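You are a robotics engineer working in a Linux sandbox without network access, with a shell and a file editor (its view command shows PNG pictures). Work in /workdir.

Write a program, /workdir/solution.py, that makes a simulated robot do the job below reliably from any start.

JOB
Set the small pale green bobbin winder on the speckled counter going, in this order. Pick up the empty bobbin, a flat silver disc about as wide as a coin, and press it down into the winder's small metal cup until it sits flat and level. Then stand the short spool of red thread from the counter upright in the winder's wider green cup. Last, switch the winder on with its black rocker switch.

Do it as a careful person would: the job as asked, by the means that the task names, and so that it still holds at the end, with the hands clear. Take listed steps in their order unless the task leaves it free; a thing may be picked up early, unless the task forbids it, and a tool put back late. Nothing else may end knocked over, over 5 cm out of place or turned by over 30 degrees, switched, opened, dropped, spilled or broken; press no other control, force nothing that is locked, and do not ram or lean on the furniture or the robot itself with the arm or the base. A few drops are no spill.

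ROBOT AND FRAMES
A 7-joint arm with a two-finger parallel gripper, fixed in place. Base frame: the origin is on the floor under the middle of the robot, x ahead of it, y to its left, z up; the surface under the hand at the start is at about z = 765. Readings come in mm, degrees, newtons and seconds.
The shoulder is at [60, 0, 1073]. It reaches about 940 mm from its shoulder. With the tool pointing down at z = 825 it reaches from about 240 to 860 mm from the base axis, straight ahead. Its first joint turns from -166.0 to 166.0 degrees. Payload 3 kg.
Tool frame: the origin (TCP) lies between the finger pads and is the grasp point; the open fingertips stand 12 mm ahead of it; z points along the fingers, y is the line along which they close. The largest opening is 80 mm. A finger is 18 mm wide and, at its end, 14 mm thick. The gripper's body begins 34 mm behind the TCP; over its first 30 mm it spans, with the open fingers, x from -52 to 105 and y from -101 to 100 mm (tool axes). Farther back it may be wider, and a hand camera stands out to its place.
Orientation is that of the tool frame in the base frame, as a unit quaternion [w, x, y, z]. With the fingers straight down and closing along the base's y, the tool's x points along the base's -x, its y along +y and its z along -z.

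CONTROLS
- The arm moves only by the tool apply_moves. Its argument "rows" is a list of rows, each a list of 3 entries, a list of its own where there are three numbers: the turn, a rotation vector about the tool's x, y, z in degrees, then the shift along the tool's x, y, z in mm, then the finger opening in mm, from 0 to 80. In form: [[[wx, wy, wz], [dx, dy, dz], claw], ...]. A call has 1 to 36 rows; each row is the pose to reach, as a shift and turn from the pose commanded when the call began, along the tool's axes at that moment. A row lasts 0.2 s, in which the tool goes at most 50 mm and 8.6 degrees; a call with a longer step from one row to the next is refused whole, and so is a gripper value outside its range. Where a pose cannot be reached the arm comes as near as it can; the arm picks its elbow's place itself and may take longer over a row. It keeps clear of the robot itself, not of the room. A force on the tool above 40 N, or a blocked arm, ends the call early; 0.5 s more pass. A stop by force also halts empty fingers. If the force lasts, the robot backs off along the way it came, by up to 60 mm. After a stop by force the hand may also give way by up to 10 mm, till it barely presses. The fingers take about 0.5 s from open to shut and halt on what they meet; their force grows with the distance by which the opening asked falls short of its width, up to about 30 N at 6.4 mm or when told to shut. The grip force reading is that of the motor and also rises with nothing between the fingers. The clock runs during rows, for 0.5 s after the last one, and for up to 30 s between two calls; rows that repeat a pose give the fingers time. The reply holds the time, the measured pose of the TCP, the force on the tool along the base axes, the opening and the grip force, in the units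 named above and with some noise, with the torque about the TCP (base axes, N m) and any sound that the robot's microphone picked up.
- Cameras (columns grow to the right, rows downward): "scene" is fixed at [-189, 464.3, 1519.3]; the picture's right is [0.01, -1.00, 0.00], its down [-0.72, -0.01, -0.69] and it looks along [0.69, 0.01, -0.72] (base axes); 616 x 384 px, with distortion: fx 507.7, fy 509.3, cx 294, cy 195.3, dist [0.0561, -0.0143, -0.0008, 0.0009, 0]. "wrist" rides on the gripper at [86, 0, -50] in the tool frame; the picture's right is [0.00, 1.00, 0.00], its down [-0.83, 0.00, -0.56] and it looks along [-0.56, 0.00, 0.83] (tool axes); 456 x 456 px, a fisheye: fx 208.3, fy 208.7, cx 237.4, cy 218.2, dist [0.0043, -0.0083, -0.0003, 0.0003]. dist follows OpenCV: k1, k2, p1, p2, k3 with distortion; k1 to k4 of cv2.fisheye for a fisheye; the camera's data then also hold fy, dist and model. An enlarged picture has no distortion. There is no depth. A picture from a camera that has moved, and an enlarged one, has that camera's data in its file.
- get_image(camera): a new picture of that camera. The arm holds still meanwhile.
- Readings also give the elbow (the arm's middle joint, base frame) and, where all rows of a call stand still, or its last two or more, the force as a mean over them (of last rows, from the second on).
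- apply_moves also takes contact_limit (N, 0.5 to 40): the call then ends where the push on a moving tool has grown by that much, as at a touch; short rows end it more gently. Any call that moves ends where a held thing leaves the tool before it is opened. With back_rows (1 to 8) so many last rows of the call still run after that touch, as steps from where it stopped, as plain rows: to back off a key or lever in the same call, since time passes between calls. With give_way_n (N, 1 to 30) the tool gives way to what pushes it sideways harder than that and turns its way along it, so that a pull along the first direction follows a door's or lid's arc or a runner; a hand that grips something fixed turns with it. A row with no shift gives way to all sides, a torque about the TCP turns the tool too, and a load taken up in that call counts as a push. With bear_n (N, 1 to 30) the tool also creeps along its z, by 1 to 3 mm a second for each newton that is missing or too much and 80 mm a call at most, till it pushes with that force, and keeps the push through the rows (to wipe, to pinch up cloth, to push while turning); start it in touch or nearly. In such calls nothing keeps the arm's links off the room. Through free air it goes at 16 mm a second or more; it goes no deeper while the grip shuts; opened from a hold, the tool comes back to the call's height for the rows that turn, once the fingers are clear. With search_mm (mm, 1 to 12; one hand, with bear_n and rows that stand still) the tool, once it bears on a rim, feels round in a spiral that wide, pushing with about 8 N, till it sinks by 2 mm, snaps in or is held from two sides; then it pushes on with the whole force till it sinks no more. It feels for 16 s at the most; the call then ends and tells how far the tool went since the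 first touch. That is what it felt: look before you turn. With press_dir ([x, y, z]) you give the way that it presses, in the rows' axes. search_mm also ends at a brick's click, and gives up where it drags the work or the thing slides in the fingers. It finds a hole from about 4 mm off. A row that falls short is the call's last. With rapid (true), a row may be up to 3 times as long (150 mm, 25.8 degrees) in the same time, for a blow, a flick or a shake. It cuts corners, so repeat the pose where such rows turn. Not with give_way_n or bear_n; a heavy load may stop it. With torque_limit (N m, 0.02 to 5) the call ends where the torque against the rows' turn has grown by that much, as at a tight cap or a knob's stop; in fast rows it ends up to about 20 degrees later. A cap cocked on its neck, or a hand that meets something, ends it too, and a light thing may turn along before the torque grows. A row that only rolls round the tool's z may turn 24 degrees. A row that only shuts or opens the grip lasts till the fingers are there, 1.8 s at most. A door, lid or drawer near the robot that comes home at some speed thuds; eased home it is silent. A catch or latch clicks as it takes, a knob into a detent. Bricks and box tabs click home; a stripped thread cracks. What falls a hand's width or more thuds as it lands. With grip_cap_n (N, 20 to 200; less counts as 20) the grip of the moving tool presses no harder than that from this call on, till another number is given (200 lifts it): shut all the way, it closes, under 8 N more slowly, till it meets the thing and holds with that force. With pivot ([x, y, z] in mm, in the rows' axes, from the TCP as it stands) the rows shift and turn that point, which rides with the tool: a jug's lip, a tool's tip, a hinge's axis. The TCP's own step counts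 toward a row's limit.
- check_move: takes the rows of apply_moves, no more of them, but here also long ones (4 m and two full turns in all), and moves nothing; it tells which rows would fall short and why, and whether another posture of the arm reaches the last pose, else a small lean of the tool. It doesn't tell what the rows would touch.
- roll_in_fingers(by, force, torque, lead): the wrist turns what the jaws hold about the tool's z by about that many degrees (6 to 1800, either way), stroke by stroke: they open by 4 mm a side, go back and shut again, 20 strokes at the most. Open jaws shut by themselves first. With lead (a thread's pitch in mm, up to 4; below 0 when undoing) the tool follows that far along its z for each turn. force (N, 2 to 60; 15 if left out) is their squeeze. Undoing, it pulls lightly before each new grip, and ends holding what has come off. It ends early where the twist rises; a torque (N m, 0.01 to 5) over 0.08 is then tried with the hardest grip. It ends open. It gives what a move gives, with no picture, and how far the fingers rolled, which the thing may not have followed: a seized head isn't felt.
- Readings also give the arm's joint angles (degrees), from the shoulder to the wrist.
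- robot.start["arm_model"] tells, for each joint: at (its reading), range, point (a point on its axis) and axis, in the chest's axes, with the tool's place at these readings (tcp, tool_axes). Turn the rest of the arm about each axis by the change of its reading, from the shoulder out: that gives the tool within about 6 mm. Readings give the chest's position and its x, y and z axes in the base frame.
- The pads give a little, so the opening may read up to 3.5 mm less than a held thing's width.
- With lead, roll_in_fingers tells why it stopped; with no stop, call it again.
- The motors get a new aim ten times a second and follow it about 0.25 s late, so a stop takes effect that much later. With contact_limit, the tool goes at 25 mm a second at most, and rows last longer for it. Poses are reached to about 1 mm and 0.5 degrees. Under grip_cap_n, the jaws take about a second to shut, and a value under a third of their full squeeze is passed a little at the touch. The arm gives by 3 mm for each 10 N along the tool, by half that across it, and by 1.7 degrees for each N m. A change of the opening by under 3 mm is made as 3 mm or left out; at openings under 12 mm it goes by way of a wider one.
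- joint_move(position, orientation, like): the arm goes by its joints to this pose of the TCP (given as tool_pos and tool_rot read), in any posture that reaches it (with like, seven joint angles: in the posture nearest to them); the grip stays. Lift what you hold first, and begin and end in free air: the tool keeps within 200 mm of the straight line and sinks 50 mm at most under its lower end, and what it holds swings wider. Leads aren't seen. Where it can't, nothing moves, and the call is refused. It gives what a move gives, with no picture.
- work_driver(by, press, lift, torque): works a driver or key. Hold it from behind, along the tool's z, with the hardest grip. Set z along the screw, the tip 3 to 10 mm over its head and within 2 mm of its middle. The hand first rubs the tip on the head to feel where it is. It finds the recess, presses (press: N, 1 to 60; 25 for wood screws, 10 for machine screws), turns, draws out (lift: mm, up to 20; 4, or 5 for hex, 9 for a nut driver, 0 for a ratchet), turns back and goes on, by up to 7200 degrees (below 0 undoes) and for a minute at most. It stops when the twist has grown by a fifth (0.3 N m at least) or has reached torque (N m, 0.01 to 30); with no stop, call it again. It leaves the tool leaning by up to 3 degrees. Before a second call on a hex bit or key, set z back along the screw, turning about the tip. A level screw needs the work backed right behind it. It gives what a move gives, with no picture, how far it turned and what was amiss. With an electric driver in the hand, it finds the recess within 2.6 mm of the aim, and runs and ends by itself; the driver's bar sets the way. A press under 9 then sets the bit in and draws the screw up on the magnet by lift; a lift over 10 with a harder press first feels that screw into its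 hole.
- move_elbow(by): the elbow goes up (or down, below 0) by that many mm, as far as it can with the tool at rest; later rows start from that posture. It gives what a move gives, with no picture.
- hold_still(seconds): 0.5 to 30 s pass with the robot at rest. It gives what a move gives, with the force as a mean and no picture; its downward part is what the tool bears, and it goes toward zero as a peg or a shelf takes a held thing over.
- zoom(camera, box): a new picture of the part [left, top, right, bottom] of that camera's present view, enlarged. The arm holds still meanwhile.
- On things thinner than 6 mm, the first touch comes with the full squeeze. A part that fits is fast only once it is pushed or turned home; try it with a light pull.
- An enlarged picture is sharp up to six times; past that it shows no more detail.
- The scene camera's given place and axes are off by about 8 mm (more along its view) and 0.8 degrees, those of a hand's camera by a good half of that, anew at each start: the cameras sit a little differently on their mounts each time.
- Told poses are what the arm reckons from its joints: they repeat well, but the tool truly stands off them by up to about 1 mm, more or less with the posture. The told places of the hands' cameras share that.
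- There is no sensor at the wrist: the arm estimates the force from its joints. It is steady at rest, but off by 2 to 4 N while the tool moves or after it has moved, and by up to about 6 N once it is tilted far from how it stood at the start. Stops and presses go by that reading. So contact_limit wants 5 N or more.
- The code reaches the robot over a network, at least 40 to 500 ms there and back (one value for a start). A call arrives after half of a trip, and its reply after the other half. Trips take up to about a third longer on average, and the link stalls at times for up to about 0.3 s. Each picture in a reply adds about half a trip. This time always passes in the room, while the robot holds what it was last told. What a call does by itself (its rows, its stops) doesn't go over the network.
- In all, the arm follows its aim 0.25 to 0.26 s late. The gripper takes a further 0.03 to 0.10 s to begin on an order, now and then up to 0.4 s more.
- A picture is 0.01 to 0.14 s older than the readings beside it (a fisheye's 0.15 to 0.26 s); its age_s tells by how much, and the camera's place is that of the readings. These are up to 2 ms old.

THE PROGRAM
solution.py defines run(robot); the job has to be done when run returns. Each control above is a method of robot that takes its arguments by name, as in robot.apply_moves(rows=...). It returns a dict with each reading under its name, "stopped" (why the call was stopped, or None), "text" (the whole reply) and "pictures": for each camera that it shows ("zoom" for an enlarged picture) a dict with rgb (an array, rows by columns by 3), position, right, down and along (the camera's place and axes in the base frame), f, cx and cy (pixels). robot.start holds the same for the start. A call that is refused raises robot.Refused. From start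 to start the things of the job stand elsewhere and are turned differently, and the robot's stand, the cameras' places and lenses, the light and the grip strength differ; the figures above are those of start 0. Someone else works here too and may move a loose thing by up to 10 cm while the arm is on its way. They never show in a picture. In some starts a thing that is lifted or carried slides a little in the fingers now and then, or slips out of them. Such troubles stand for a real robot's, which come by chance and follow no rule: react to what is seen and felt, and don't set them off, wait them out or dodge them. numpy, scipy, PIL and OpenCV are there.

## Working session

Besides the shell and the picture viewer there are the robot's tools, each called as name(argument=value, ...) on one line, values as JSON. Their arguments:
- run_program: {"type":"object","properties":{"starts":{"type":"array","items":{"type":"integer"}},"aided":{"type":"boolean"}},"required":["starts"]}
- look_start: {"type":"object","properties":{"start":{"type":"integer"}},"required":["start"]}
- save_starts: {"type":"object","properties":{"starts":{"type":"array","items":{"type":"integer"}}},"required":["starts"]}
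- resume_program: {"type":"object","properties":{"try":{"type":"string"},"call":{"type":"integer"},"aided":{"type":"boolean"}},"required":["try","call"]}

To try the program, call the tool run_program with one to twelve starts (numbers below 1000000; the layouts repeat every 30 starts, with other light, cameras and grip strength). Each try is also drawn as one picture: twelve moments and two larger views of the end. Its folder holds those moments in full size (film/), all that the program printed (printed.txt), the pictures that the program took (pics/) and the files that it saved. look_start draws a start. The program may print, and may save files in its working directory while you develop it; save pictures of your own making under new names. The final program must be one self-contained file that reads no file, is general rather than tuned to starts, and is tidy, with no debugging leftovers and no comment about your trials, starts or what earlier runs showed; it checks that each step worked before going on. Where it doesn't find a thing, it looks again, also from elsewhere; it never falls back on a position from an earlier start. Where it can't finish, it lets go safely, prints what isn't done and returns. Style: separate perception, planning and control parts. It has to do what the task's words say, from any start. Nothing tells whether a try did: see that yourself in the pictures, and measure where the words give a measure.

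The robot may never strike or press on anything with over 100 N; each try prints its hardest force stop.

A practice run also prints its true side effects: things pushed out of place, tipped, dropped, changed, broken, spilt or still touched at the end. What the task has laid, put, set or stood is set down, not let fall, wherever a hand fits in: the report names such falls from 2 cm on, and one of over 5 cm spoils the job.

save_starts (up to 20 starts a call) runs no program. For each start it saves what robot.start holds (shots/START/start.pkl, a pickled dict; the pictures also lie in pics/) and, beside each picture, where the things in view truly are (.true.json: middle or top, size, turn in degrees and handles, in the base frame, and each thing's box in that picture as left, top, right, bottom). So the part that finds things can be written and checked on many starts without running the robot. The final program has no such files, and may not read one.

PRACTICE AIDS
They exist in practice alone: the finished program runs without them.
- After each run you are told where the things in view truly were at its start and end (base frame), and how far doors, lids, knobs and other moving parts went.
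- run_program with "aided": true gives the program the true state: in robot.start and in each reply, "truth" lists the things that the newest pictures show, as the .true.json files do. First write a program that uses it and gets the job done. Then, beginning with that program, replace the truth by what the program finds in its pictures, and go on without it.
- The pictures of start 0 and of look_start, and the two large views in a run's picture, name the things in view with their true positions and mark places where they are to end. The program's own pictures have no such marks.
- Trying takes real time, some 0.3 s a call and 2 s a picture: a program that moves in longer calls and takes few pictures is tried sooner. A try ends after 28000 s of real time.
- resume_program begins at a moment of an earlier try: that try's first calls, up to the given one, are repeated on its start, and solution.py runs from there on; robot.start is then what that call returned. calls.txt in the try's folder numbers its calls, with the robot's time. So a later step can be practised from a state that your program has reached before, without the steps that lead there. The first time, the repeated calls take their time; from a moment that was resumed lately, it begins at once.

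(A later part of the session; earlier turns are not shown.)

```bash
cd /workdir && ls -la . src dev runs && cat build.sh && cat src/p0_head.py src/p1_geometry.py src/p1b_things.py src/p2a_view.py
```

```text
.:
total 11964
drwxr-xr-x  9 agent agent    4096 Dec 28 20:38 .
drwxr-xr-x 22 root  root     4096 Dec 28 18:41 ..
-rwxr-xr-x  1 agent agent     192 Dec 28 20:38 build.sh
drwxr-xr-x  2 agent agent    4096 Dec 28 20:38 dev
-rw-r--r--  1 agent agent  277688 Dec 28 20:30 m0.png
-rw-r--r--  1 agent agent 2417082 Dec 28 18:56 m1.png
-rw-r--r--  1 agent agent 2381880 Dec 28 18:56 m2.png
-rw-r--r--  1 agent agent 2497533 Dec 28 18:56 m3.png
-rw-r--r--  1 agent agent 2461928 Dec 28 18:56 m4.png
drwxr-xr-x  3 agent agent    4096 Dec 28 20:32 old
drwxr-xr-x  2 agent agent    4096 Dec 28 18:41 pics
drwxr-xr-x 14 agent agent    4096 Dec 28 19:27 runs
drwxr-xr-x 92 agent agent    4096 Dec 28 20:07 shots
-rw-r--r--  1 agent agent   71784 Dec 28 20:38 solution.py
drwxr-xr-x  2 agent agent    4096 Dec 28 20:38 src
drwxr-xr-x  3 agent agent    4096 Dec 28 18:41 start0
-rw-r--r--  1 agent agent     544 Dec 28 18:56 tab.py
-rw-r--r--  1 agent agent    1304 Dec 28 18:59 tab2.py
-rw-r--r--  1 agent agent 2078867 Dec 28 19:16 v.png

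dev:
total 80
drwxr-xr-x 2 agent agent 4096 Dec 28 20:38 .
drwxr-xr-x 9 agent agent 4096 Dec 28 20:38 ..
-rw-r--r-- 1 agent agent 8332 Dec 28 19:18 aided.py
-rw-r--r-- 1 agent agent 2153 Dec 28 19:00 base.py
-rw-r--r-- 1 agent agent 4694 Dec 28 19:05 calib_test.py
-rw-r--r-- 1 agent agent 1658 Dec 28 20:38 data.py
-rw-r--r-- 1 agent agent 1243 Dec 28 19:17 exp_posture.py
-rw-r--r-- 1 agent agent  657 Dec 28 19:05 geo1.py
-rw-r--r-- 1 agent agent  998 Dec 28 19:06 geo2.py
-rw-r--r-- 1 agent agent 1384 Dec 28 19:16 geo3.py
-rw-r--r-- 1 agent agent 1477 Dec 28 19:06 kin.py
-rw-r--r-- 1 agent agent  801 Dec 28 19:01 mont.py
-rw-r--r-- 1 agent agent 2639 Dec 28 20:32 plantest.py
-rw-r--r-- 1 agent agent  491 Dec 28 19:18 rec.py
-rw-r--r-- 1 agent agent 2461 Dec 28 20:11 ring.py
-rw-r--r-- 1 agent agent  580 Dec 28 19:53 show.py
-rw-r--r-- 1 agent agent 4085 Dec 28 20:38 trace.py

runs:
total 56
drwxr-xr-x 14 agent agent 4096 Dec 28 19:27 .
drwxr-xr-x  9 agent agent 4096 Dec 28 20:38 ..
drwxr-xr-x  4 agent agent 4096 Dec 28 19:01 003_start0
drwxr-xr-x  4 agent agent 4096 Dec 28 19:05 004_start7
drwxr-xr-x  4 agent agent 4096 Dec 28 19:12 005_start7
drwxr-xr-x  4 agent agent 4096 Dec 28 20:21 006_start21
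drwxr-xr-x  4 agent agent 4096 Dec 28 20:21 007_start0
drwxr-xr-x  4 agent agent 4096 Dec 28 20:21 007_start1
drwxr-xr-x  4 agent agent 4096 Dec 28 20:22 007_start2
drwxr-xr-x  4 agent agent 4096 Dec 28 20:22 007_start3
drwxr-xr-x  4 agent agent 4096 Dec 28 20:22 007_start4
drwxr-xr-x  4 agent agent 4096 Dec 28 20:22 007_start5
drwxr-xr-x  4 agent agent 4096 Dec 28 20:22 007_start6
drwxr-xr-x  4 agent agent 4096 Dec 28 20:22 007_start8

src:
total 92
drwxr-xr-x 2 agent agent  4096 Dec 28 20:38 .
drwxr-xr-x 9 agent agent  4096 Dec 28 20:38 ..
-rw-r--r-- 1 agent agent   611 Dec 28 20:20 p0_head.py
-rw-r--r-- 1 agent agent  3377 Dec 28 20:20 p1_geometry.py
-rw-r--r-- 1 agent agent  2311 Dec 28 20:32 p1b_things.py
-rw-r--r-- 1 agent agent  4735 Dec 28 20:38 p2a_view.py
-rw-r--r-- 1 agent agent  7472 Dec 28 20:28 p2b_find.py
-rw-r--r-- 1 agent agent  7710 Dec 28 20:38 p2c_spool.py
-rw-r--r-- 1 agent agent  6154 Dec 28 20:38 p2d_eyes.py
-rw-r--r-- 1 agent agent  8861 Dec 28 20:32 p3_planning.py
-rw-r--r-- 1 agent agent 11001 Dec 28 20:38 p3b_planner.py
-rw-r--r-- 1 agent agent  3686 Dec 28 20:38 p4_control.py
-rw-r--r-- 1 agent agent 11781 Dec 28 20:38 p5_task.py
#!/bin/sh
cd /workdir; cat src/p*.py > solution.py; [ "$1" = final ] || cat dev/trace.py "$@" >> solution.py; python -c "import ast;ast.parse(open('solution.py').read())" && wc -l solution.py
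"""Load the bobbin winder and switch it on: bobbin into the metal cup, red spool into the green cup, rocker to "I".

Parts: geometry, perception (pictures -> places), planning (places -> hand poses and routes),
control (poses -> robot calls) and the job itself.  Lengths are in mm, angles in degrees.
"""
import heapq
import itertools
from dataclasses import dataclass, replace
from functools import cached_property

import cv2
import numpy as np
from scipy.optimize import least_squares, minimize
from scipy.spatial.transform import Rotation

UP = np.array([0.0, 0.0, 1.0])
COUNTER_Z = 765.0
FINGERTIP = 12.0


# ======================================================================================================
# Geometry
# ======================================================================================================

def unit(v):
    return v / np.linalg.norm(v, axis=-1, keepdims=True)


def wrap(angle):
    return (angle + 180.0) % 360.0 - 180.0


def heading(v):
    return float(np.degrees(np.arctan2(v[1], v[0])))


def level(yaw):
    """The horizontal unit vector with that heading."""
    return np.array([np.cos(np.radians(yaw)), np.sin(np.radians(yaw)), 0.0])


def turn(rotvec):
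    return cv2.Rodrigues(np.radians(np.asarray(rotvec, float)))[0]


def at_height(p, z):
    return np.array([p[0], p[1], z], float)


def apart(p, q):
    """Horizontal distance."""
    return float(np.hypot(p[0] - q[0], p[1] - q[1]))


class Frame:
    """An upright frame whose origin lies on the counter."""

    def __init__(self, origin, yaw=0.0):
        self.origin, self.yaw, self.axes = at_height(origin, COUNTER_Z), yaw, turn(UP * yaw)

    def to_base(self, local):
        return self.origin + np.asarray(local, float) @ self.axes.T

    def to_local(self, points):
        return (points - self.origin) @ self.axes


@dataclass(frozen=True, eq=False)
class Pose:
    """A hand pose with the fingers closing horizontally.

    yaw is the heading of the tool's x (the camera's side), not wrapped, so that it follows the last joint.
    pitch leans the fingers from straight down; above zero it lifts the camera's side.
    """
    p: np.ndarray
    yaw: float
    pitch: float = 0.0

    @property
    def axes(self):
        x = level(self.yaw)
        return np.column_stack([x, np.cross(-UP, x), -UP]) @ turn([0.0, self.pitch, 0.0])

    def shifted(self, by):
        return replace(self, p=self.p + by)

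    def towards(self, other, part):
        return Pose(self.p + part * (other.p - self.p), self.yaw + part * (other.yaw - self.yaw),
                    self.pitch + part * (other.pitch - self.pitch))

    def steps_to(self, other, shift, angle):
        """Poses from here (left out) to the other pose, at most that shift and angle apart."""
        swing = np.hypot(other.yaw - self.yaw, other.pitch - self.pitch)
        count = max(1, int(np.ceil(max(np.linalg.norm(other.p - self.p) / shift, swing / angle))))
        return [self.towards(other, k / count) for k in range(1, count + 1)]


def steps_through(poses, shift, angle):
    return [step for a, b in zip(poses, poses[1:]) for step in a.steps_to(b, shift, angle)]



def circles(centres, axes, rings, count):
    """Points on rings, given as (height along the axis, radius), round each centre: (..., ring, point, 3)."""
    across = unit(np.cross(axes, (0.81, 0.53, -0.25)))
    angles = np.linspace(0, 2 * np.pi, count, endpoint=False)
    local = np.array([np.column_stack([r * np.cos(angles), r * np.sin(angles), np.full(count, z)]) for z, r in rings])
    frames = np.stack([across, np.cross(axes, across), axes], axis=-2)
    return centres[..., None, None, :] + local @ frames[..., None, :, :]


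def lattice(*ticks):
    """All combinations of the ticks, one in each row."""
    return np.stack(np.meshgrid(*ticks, indexing="ij"), axis=-1).reshape(-1, len(ticks)).astype(float)


def around(reach, step):
    count = int(round(reach / step))
    return np.arange(-count, count + 1) * step


# ======================================================================================================
# The things of the job
# ======================================================================================================

@dataclass(frozen=True, eq=False)
class Cup:
    """A holder on the winder, in the winder's frame (x to its right, y to its back, z from the counter)."""
    x: float
    y: float
    floor: float
    rim: float
    inner: float
    outer: float

    def at(self, z):
        return np.array([self.x, self.y, z])


@dataclass(frozen=True, eq=False)
class Kind:
    """A round thing: its size, the cup it belongs in, and how much of its foot the fingertips leave free."""
    name: str
    radius: float
    height: float
    cup: Cup = None
    free_foot: float = 0.0


@dataclass(frozen=True, eq=False)
class Thing:
    """A round thing somewhere; its axis runs from its foot to its top."""
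    kind: Kind
    centre: np.ndarray
    axis: np.ndarray

    @property
    def foot(self):
        return self.centre - self.axis * self.kind.height / 2

    @property
    def tilt(self):
        return float(np.degrees(np.arccos(np.clip(self.axis[2], -1, 1))))

    def lean(self, yaw):
        """How far its foot is swung toward that heading, in the sense of a hand's pitch."""
        return float(np.degrees(np.arctan2(-self.axis @ level(yaw), self.axis[2])))

    def surface(self):
        half, radius = self.kind.height / 2, self.kind.radius
        return circles(self.centre, self.axis, [(z, radius) for z in (-half, 0, half)], 12).reshape(-1, 3)

    def seen_from(self, pose):
        return replace(self, centre=(self.centre - pose.p) @ pose.axes, axis=self.axis @ pose.axes)

    def carried_by(self, pose):
        return replace(self, centre=pose.p + pose.axes @ self.centre, axis=pose.axes @ self.axis)


METAL_CUP = Cup(38.0, 5.0, floor=46.0, rim=50.0, inner=12.5, outer=14.0)
GREEN_CUP = Cup(-35.0, 10.0, floor=43.0, rim=58.0, inner=16.0, outer=19.0)
BOBBIN = Kind("bobbin", 10.3, 11.7, METAL_CUP, free_foot=5.2)
SPOOL = Kind("red spool", 14.0, 42.0, GREEN_CUP, free_foot=16.6)
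TEAL_SPOOL = Kind("teal spool", 14.0, 42.0)
WINDER_HALF, WINDER_TOP = np.array([65.0, 45.0]), 43.0
ROCKER_ON_END, LAMP = np.array([0.0, -33.0, 52.0]), np.array([40.0, -45.0, 24.0])


# ======================================================================================================
# Perception: cameras
# ======================================================================================================

class View:
    """One picture with its camera's geometry.

    mount corrects the camera's given place: three shifts and three turns in its own axes. cast is its tint of grey.
    """

    def __init__(self, picture, mount=(0.0,) * 6, cast=(0.0, 0.0)):
        axes = Rotation.from_matrix(np.column_stack([picture[k] for k in ("right", "down", "along")])).as_matrix()
        self.rgb, self.cast = picture["rgb"], cast
        self.eye, self.axes = picture["position"] + axes @ mount[:3], axes @ turn(mount[3:])
        self.focal = np.array([picture["f"], picture.get("fy", picture["f"])])
        self.middle = np.array([picture["cx"], picture["cy"]])
        self.size = np.array(self.rgb.shape[1::-1])
        self.fisheye = picture.get("model") == "fisheye"
        self.lens = np.asarray(picture.get("dist", (0.0, 0.0)))[:4 if self.fisheye else 2]

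    def stretch(self, radius):
        return np.polyval([*self.lens[::-1], 1.0], radius ** 2)

    def project(self, points):
        local = (points - self.eye) @ self.axes
        off = np.hypot(local[..., 0], local[..., 1]) + 1e-9
        radius = np.arctan2(off, local[..., 2])
        if not self.fisheye:
            radius = np.tan(np.minimum(radius, 1.05))
        return local[..., :2] * (radius * self.stretch(radius) / off)[..., None] * self.focal + self.middle

    def rays(self, pixels):
        flat = (np.asarray(pixels, float) - self.middle) / self.focal
        radius = seen = np.linalg.norm(flat, axis=-1, keepdims=True) + 1e-9
        for _ in range(4):
            radius = seen / self.stretch(radius)
        angle = radius if self.fisheye else np.arctan(radius)
        return np.concatenate([flat * np.sin(angle) / seen, np.cos(angle)], axis=-1) @ self.axes.T

    def on_level(self, pixels, z):
        rays = self.rays(pixels)
        return self.eye + rays * ((z - self.eye[2]) / np.minimum(rays[..., 2:], -1e-3))

    def scale(self, point):
        """Pixels for each mm at that point."""
        return self.focal[0] / np.linalg.norm(point - self.eye)

    def shows(self, points, border=0.0):
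        pixels = self.project(points)
        inside = np.all((pixels >= border) & (pixels <= self.size - 1 - border), axis=-1)
        return inside & (np.linalg.norm(pixels - self.middle, axis=-1) < 222 - border) if self.fisheye else inside

    def sample(self, image, points):
        """The values of an image that matches this picture, where the points appear."""
        pixels = self.project(points).astype(np.float32)
        rows = pixels.reshape(-1, pixels.shape[-2], 2)
        values = np.concatenate([cv2.remap(image, rows[k:k + 30000], None, cv2.INTER_LINEAR)
                                 for k in range(0, len(rows), 30000)])
        return values.reshape(pixels.shape[:-1] + image.shape[2:])

    @cached_property
    def tint(self):
        """Red and blue against green on a log scale, with the camera's cast taken out."""
        logs = np.log(cv2.GaussianBlur(self.rgb.astype(np.float32), (0, 0), 0.7) + 4.0)
        return logs[..., ::2] - logs[..., 1:2] - np.float32(self.cast)

    def grey(self):
        """The tint of the picture's grey and white things."""
        brightest = self.rgb.max(axis=2)
        return np.median(self.tint[(brightest > 60) & (brightest < 245) & (abs(self.tint).max(axis=2) < 0.25)], axis=0)

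    def likeness(self, colour):
        """From 0 to 1, how much each pixel has the colour, given as (tint, tolerance of the hue)."""
        tint, tolerance = np.float32(colour[0]), colour[1]
        along, across = self.tint @ tint / (tint @ tint), self.tint @ (tint[::-1] * (1, -1)) / (tint @ tint)
        pure = np.clip(3.0 - 2.0 * abs(across) / (tolerance * np.maximum(along, 0.3)), 0, 1)
        return (np.clip((along - 0.3) / 0.3, 0, 1) * pure * (self.rgb.max(axis=2) > 22)).astype(np.float32)

    def blobs(self, colour, z):
        """Patches of the colour as (middle, area in mm2), as if they lay level at that height; the largest first."""
        count, _, stats, middles = cv2.connectedComponentsWithStats(np.uint8(self.likeness(colour) > 0.5))
        found = []
        for pixels, middle in zip(stats[1:, cv2.CC_STAT_AREA], middles[1:]):
            if pixels >= 4 and self.rays(middle)[2] < -0.25:
                point, right, down = self.on_level(middle + np.array([(0, 0), (1, 0), (0, 1)]), z)
                found.append((point, pixels * abs(np.cross(right - point, down - point)[2])))
        return sorted(found, key=lambda blob: -blob[1])
```

```bash
cd /workdir && cat src/p2b_find.py src/p2c_spool.py
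```

```text
# ======================================================================================================
# Perception: things
# ======================================================================================================

PALE_GREEN, RED, TEAL = ((-0.10, -0.22), 0.4), ((0.65, 0.0), 0.2), ((-0.55, 0.02), 0.15)
PINK, ORANGE = ((0.44, 0.14), 0.2), ((0.45, -0.42), 0.3)


def climb(score, start, steps):
    """The parameters near the start with the highest score, and that score."""
    start, steps = np.asarray(start, float), np.asarray(steps, float)
    result = minimize(lambda x: -score(start + x * steps), np.zeros(len(start)), method="Nelder-Mead",
                      options={"initial_simplex": np.eye(len(start) + 1, len(start), -1), "xatol": 0.02, "fatol": 1e-3})
    return start + result.x * steps, -float(result.fun)


def find_winder(view):
    """The winder's frame and a score (a good one is over 1.3), by its green outline, its rocker and its metal cup."""
    green = cv2.GaussianBlur(view.likeness(PALE_GREEN), (0, 0), 1.0)
    sides = np.linspace(-0.8, 0.8, 5)
    edge = np.vstack([lattice(sides, (-1, 1)), lattice((-1, 1), sides)])
    outlines = [np.column_stack([edge * (WINDER_HALF + grow), np.full(20, z)]) for grow in (-7, 5) for z in (12, 38)]
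    marks = [lattice((-4, 4), np.linspace(-34, -16, 5), (52,)), circles(METAL_CUP.at(49), UP, [(0, 9)], 10)[0]]
    model = np.vstack(outlines + marks)

    def score(places):
        cos, sin = np.cos(np.radians(places[:, 2:])), np.sin(np.radians(places[:, 2:]))
        x, y, z = model.T
        points = np.stack([places[:, :1] + cos * x - sin * y, places[:, 1:2] + sin * x + cos * y,
                           COUNTER_Z + z + 0 * cos], axis=-1)
        seen = view.sample(green, points).reshape(-1, 5, 20)
        inside, outside = seen[:, :2].min(axis=1).mean(axis=1), seen[:, 2:4].min(axis=1).mean(axis=1)
        return (inside - outside) * (2.0 - seen[:, 4].mean(axis=1))

    best = (None, 0.0)
    for middle, _ in [blob for blob in view.blobs(PALE_GREEN, COUNTER_Z + 32) if 3000 < blob[1] < 45000][:4]:
        places = lattice(middle[0] + around(28, 4), middle[1] + around(28, 4), heading(middle) - 90 + around(78, 6))
        place, value = climb(lambda place: score(place[None])[0], places[score(places).argmax()], (3, 3, 4))
        best = max(best, (Frame(place, place[2]), value), key=lambda found: found[1])
    return best


class Edges:
    """Scores how well circles in space lie on the sharp edges of a picture, whatever their contrast."""

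    def __init__(self, view, blur=1.4):
        logs = np.log(view.rgb.astype(np.float32) + 12.0)
        crisp = cv2.GaussianBlur(logs, (0, 0), blur) - cv2.GaussianBlur(logs, (0, 0), 2 * blur)
        gx, gy = cv2.Sobel(crisp, -1, 1, 0), cv2.Sobel(crisp, -1, 0, 1)
        xx, yy, xy = (gx * gx).sum(axis=2), (gy * gy).sum(axis=2), (gx * gy).sum(axis=2)
        floor = 4.0 * np.median((xx + yy)[view.rgb.max(axis=2) > 15]) + 1e-6
        self.view, self.field = view, np.dstack([yy - xx, -2 * xy]) / (xx + yy + floor)[..., None]

    def fit(self, centres, axes, rings, count=40):
        """For each centre and axis, the sum over the rings of the share that runs along an edge."""
        scores = []
        for k in range(0, len(centres), 4000):
            points = circles(centres[k:k + 4000], axes if axes.ndim == 1 else axes[k:k + 4000], rings, count)
            pixels = self.view.project(points).astype(np.float32)
            tx, ty = np.moveaxis(np.roll(pixels, 1, axis=2) - np.roll(pixels, -1, axis=2), -1, 0)
            field = cv2.remap(self.field, pixels.reshape(len(pixels), -1, 2), None, cv2.INTER_LINEAR).reshape(pixels.shape)
            along = (field[..., 0] * (tx * tx - ty * ty) + field[..., 1] * 2 * tx * ty) / (tx * tx + ty * ty + 1e-9)
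            scores.append(along.mean(axis=2).sum(axis=1))
        return np.concatenate(scores)


def find_level(view, rings, near, reach):
    """The place at the height of near, within reach of it, where level rings fit best, and its score."""
    step = max(1.5 / view.scale(near), reach / 40)
    places = near + lattice(around(reach, step), around(reach, step), (0,))
    rough = places[Edges(view, max(1.4, 0.9 * step * view.scale(near))).fit(places, UP, rings).argmax()]
    edges = Edges(view)
    places = rough + lattice(around(step, step / 4), around(step, step / 4), (0,))
    rough = places[edges.fit(places, UP, rings).argmax()]
    place, score = climb(lambda xy: edges.fit(at_height(xy, near[2])[None], UP, rings, 80)[0], rough[:2], (0.3, 0.3))
    return at_height(place, near[2]), score


def calibrate(pictures, bench):
    """The correction of the hand camera's mount that makes the counter's speckles agree between the pictures."""
    xs, ys, half = np.arange(-170.0, 190.0), np.arange(-410.0, 150.0), 16
    grid = bench.to_base(lattice(xs, ys, (0,))).reshape(len(xs), len(ys), 3)
    beside_winder = (abs(xs)[:, None] > 80) | (abs(ys) > 70)

    def speckles(view):
        logs = np.log(view.sample(view.rgb, grid).mean(axis=2, dtype=np.float32) + 5.0)
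        usable = view.shows(grid, 15) & (view.project(grid)[..., 1] < view.middle[1] + 47) & beside_winder
        usable &= unit(view.eye - grid)[..., 2] > 0.6
        return (cv2.GaussianBlur(logs, (0, 0), 1.2) - cv2.GaussianBlur(logs, (0, 0), 5),
                cv2.erode(np.uint8(usable), np.ones((2 * half + 3,) * 2), borderValue=0))

    def matches(views, reach):
        maps, wide, found = [speckles(view) for view in views], half + reach, []
        spots = lattice(range(wide, len(xs) - wide, 22), range(wide, len(ys) - wide, 22)).astype(int)
        for a, b in itertools.combinations(range(len(views)), 2):
            for i, j in spots[(maps[a][1] & maps[b][1])[tuple(spots.T)] > 0]:
                likeness = cv2.matchTemplate(maps[b][0][i - wide:i + wide + 1, j - wide:j + wide + 1],
                                             maps[a][0][i - half:i + half + 1, j - half:j + half + 1], cv2.TM_CCOEFF_NORMED)
                peak = np.array(np.unravel_index(likeness.argmax(), likeness.shape))
                if likeness.max() > 0.8 and 0 < peak.min() and peak.max() < 2 * reach:
                    top = likeness[peak[0] - 1:peak[0] + 2, peak[1] - 1:peak[1] + 2]
                    twist = (top[2, 2] + top[0, 0] - top[0, 2] - top[2, 0]) / 4
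                    bend = [[top[0, 1] + top[2, 1] - 2 * top[1, 1], twist], [twist, top[1, 0] + top[1, 2] - 2 * top[1, 1]]]
                    shift = peak - reach - np.linalg.solve(bend, [(top[2, 1] - top[0, 1]) / 2, (top[1, 2] - top[1, 0]) / 2])
                    found.append((a, *views[a].project(grid[i, j]),
                                  b, *views[b].project(grid[i, j] + bench.axes[:, :2] @ shift)))
        return np.reshape(found, (-1, 2, 3))

    def mismatch(mount, pairs):
        points = np.zeros(pairs.shape)
        for k, picture in enumerate(pictures):
            mine = pairs[..., 0] == k
            points[mine] = View(picture, mount).on_level(pairs[mine, 1:], COUNTER_Z)
        return np.r_[(points[:, 0, :2] - points[:, 1, :2]).ravel(), 0.01 * mount]

    mount = np.zeros(6)
    for reach in (22, 3):
        pairs = matches([View(picture, mount) for picture in pictures], reach)
        result = least_squares(mismatch, mount, loss="soft_l1", f_scale=0.3, args=(pairs,))
        mount = result.x
    return mount if len(pairs) >= 30 and np.median(abs(result.fun)) < 0.6 else None


class Thread:
    """Scores how well a spool in space explains the coloured thread and label that a picture shows near a place."""
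    THREAD, FLANGE, LABEL, HOLE = 12.4, 4.4, 6.75, 2.8

    def __init__(self, view, near, colour=RED):
        window = np.zeros(view.rgb.shape[:2], np.float32)
        cv2.circle(window, tuple(int(x) for x in view.project(near)), int(48 * view.scale(near)), 1.0, -1)
        self.view, self.seen = view, view.likeness(colour) * window
        self.total = float(self.seen.sum())

    def middle(self, z):
        """Where the coloured patch is, if it lies at that height."""
        moments = cv2.moments(self.seen)
        return self.view.on_level(np.array([moments["m10"], moments["m01"]]) / moments["m00"], z)

    def overlap(self, centre, axis):
        half, inner = SPOOL.height / 2, SPOOL.height / 2 - self.FLANGE
        ahead = (self.view.eye - centre) @ axis
        end = np.sign(ahead)
        rings = [(-inner, self.THREAD), (inner, self.THREAD), (end * inner, SPOOL.radius - 0.3),
                 (end * half, SPOOL.radius - 0.3), (half, self.LABEL), (half, self.HOLE)]
        pixels = np.int32(16 * self.view.project(circles(centre, axis, rings, 24)).clip(-2000, 2000))
        layers = [(pixels[:2], 1, True), (pixels[2:4], 0, abs(ahead) > inner),
                  (pixels[4], 1, ahead > half), (pixels[5], 0, ahead > half)]
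        drawn = np.zeros(self.seen.shape, np.uint8)
        for outline, value, visible in layers:
            if visible:
                cv2.fillConvexPoly(drawn, cv2.convexHull(outline.reshape(-1, 2)), value, shift=4)
        area = cv2.countNonZero(drawn)
        both = cv2.mean(self.seen, drawn)[0] * area
        return both / (area + self.total - both + 1e-6)

    def best(self, place, starts, steps):
        """Fits the parameters that place() turns into a centre and an axis. Returns these and the overlap."""
        def score(x):
            return 10 * self.overlap(*place(x))
        starts = sorted(starts, key=lambda x: -score(np.array(x, float)))[:6]
        x, _ = max((climb(score, start, steps) for start in starts), key=lambda found: found[1])
        x, value = climb(score, x, np.array(steps) / 2)
        return (*place(x), value / 10)


def standing_spool(view, near, kind, colour):
    """A spool standing on the counter near the place, with its overlap."""
    thread, z = Thread(view, near, colour), COUNTER_Z + kind.height / 2
    if thread.total < 8:
        return None, 0.0
    starts = [thread.middle(z + up)[:2] for up in (0, 10, 20)]
    centre, axis, overlap = thread.best(lambda x: (at_height(x, z), UP), starts, (2, 2))
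    return Thing(kind, centre, axis), overlap


def resting_spool(view, near):
    """The red spool near the place, in whatever way it rests, or None."""
    standing, overlap = standing_spool(view, near, SPOOL, RED)
    if standing is None or overlap > 0.86:
        return standing
    thread, z, headings = Thread(view, near), COUNTER_Z + SPOOL.radius - 0.4, range(0, 360, 30)
    fits = [(standing.centre, UP, overlap),
            thread.best(lambda x: (at_height(x, z), level(x[2])), [(*thread.middle(z)[:2], h) for h in headings], (2, 2, 8))]
    if fits[1][2] < 0.9:
        ray, side = unit(thread.middle(z) - view.eye), view.axes[:, 0]

        def anywhere(x):
            return (thread.middle(COUNTER_Z + x[2]) + side * x[0] + np.cross(ray, side) * x[1],
                    turn(level(x[3] + 90) * x[4]) @ UP)
        starts = lattice((0,), (-6, 0, 6), (20, 45, 70), headings, (5, 45, 90, 135, 175))
        centre, axis, overlap = thread.best(anywhere, starts, (2, 2, 6, 12, 12))
        fits.append((centre, axis, overlap - 0.04))
    centre, axis, overlap = max(fits, key=lambda fit: fit[2])
    return Thing(SPOOL, centre, axis) if overlap > 0.66 and 5 < centre[2] - COUNTER_Z < 100 else None


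def spool_in_cup(view, top):
    """The spool standing with its top near that place, told by its top flange and label; or None."""
    place, score = find_level(view, ((0, SPOOL.radius - 0.25), (0, Thread.LABEL), (0, Thread.HOLE)), top, 6)
    return Thing(SPOOL, place - UP * SPOOL.height / 2, UP) if score > 1.7 else None


FLANGES = ((5.6, 10.15), (-5.0, 10.15))


def is_silver(view, centres):
    tints = view.sample(view.tint, circles(centres, UP, ((5.6, 5.0), (5.6, 8.0)), 8)).reshape(len(centres), -1, 2)
    return abs(tints[..., 0].mean(axis=1)) < 0.28


def bobbin_candidates(view, centres):
    """The most bobbin-like of the given centres, as (score, centre)."""
    centres, found = centres[view.shows(centres, 5 * view.scale(centres[0]))], []
    scores = Edges(view).fit(centres, UP, FLANGES, 28) if len(centres) else np.zeros(0)
    for _ in range(5):
        if scores.max(initial=0.0) > 0.55:
            centre = centres[scores.argmax()]
            if is_silver(view, centre[None])[0]:
                found.append((scores.max(), centre))
            scores[np.linalg.norm(centres - centre, axis=1) < 22] = 0.0
    return found


def flat_bobbin(view, near, reach):
    """The bobbin lying flat near the place and at its height, or None."""
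    centre, score = find_level(view, FLANGES, near, reach)
    return Thing(BOBBIN, centre, UP) if score > 0.85 and is_silver(view, centre[None])[0] else None


def held_thing(view, pose, expected):
    """A thing between the fingers, which may have slid and swung from where it is expected; None if it isn't seen."""
    ray, side = unit(expected.centre - view.eye), pose.axes[:, 1]
    frame = np.array([np.cross(ray, side), side, ray])

    def place(x):
        swing = np.radians(x[..., 3:])
        return expected.centre + x[..., :3] @ frame, expected.axis * np.cos(swing) + np.cross(side, expected.axis) * np.sin(swing)

    if expected.kind is SPOOL:
        thread = Thread(view, expected.centre)
        centre, axis, score = thread.best(place, [np.zeros(4)], (1, 1, 1, 2))
        if score < 0.88:
            starts = lattice(around(21, 3), (0,), (-6, 4, 14), around(60, 10))
            centre, axis, score = max((centre, axis, score), thread.best(place, starts, (2, 1, 3, 6)), key=lambda fit: fit[2])
        return Thing(SPOOL, centre, axis) if score > 0.7 else None

    def doubt(x):
        return 0.012 * abs(x[..., 2]) + 0.003 * abs(x[..., 3])

    tries, edges = lattice(around(9, 0.6), around(1.2, 0.6), around(6, 3), around(56, 4)), Edges(view, 2.0)
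    rough = Edges(view, 4.0).fit(*place(tries), FLANGES) - doubt(tries)
    fits = [climb(lambda x: edges.fit(*place(x[None]), FLANGES, 80)[0] - doubt(x), start, (0.3, 0.3, 1.5, 2))
            for start in (np.zeros(4), *tries[np.argsort(-rough)[:4]])]
    x, score = max(fits, key=lambda fit: fit[1])
    return Thing(BOBBIN, *place(x)) if score > 0.62 else None


def find_cup(view, winder, cup, reach):
    """The middle of a cup's rim, or None."""
    rings = ((0, cup.outer),) if cup is METAL_CUP else ((0, cup.inner), (0, cup.outer))
    centre, score = find_level(view, rings, winder.to_base(cup.at(cup.rim)), reach)
    return centre if score > 0.42 * len(rings) else None


def find_landmark(view, colour, z, areas, near):
    """Of the patches with that colour and a fitting area at that height, the one nearest to a place; or None."""
    places = [place for place, area in view.blobs(colour, COUNTER_Z + z) if areas[0] < area < areas[1]]
    return min((place for place in places if apart(place, near) < 380), key=lambda place: apart(place, near), default=None)


def lamp_is_lit(view, winder):
    grey = view.rgb.min(axis=2).astype(np.float32)
    patch = view.sample(grey, winder.to_base(LAMP + lattice(around(9, 0.5), (0,), around(7, 0.5))))
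    return np.percentile(patch, 96) > 1.3 * np.median(patch)
```

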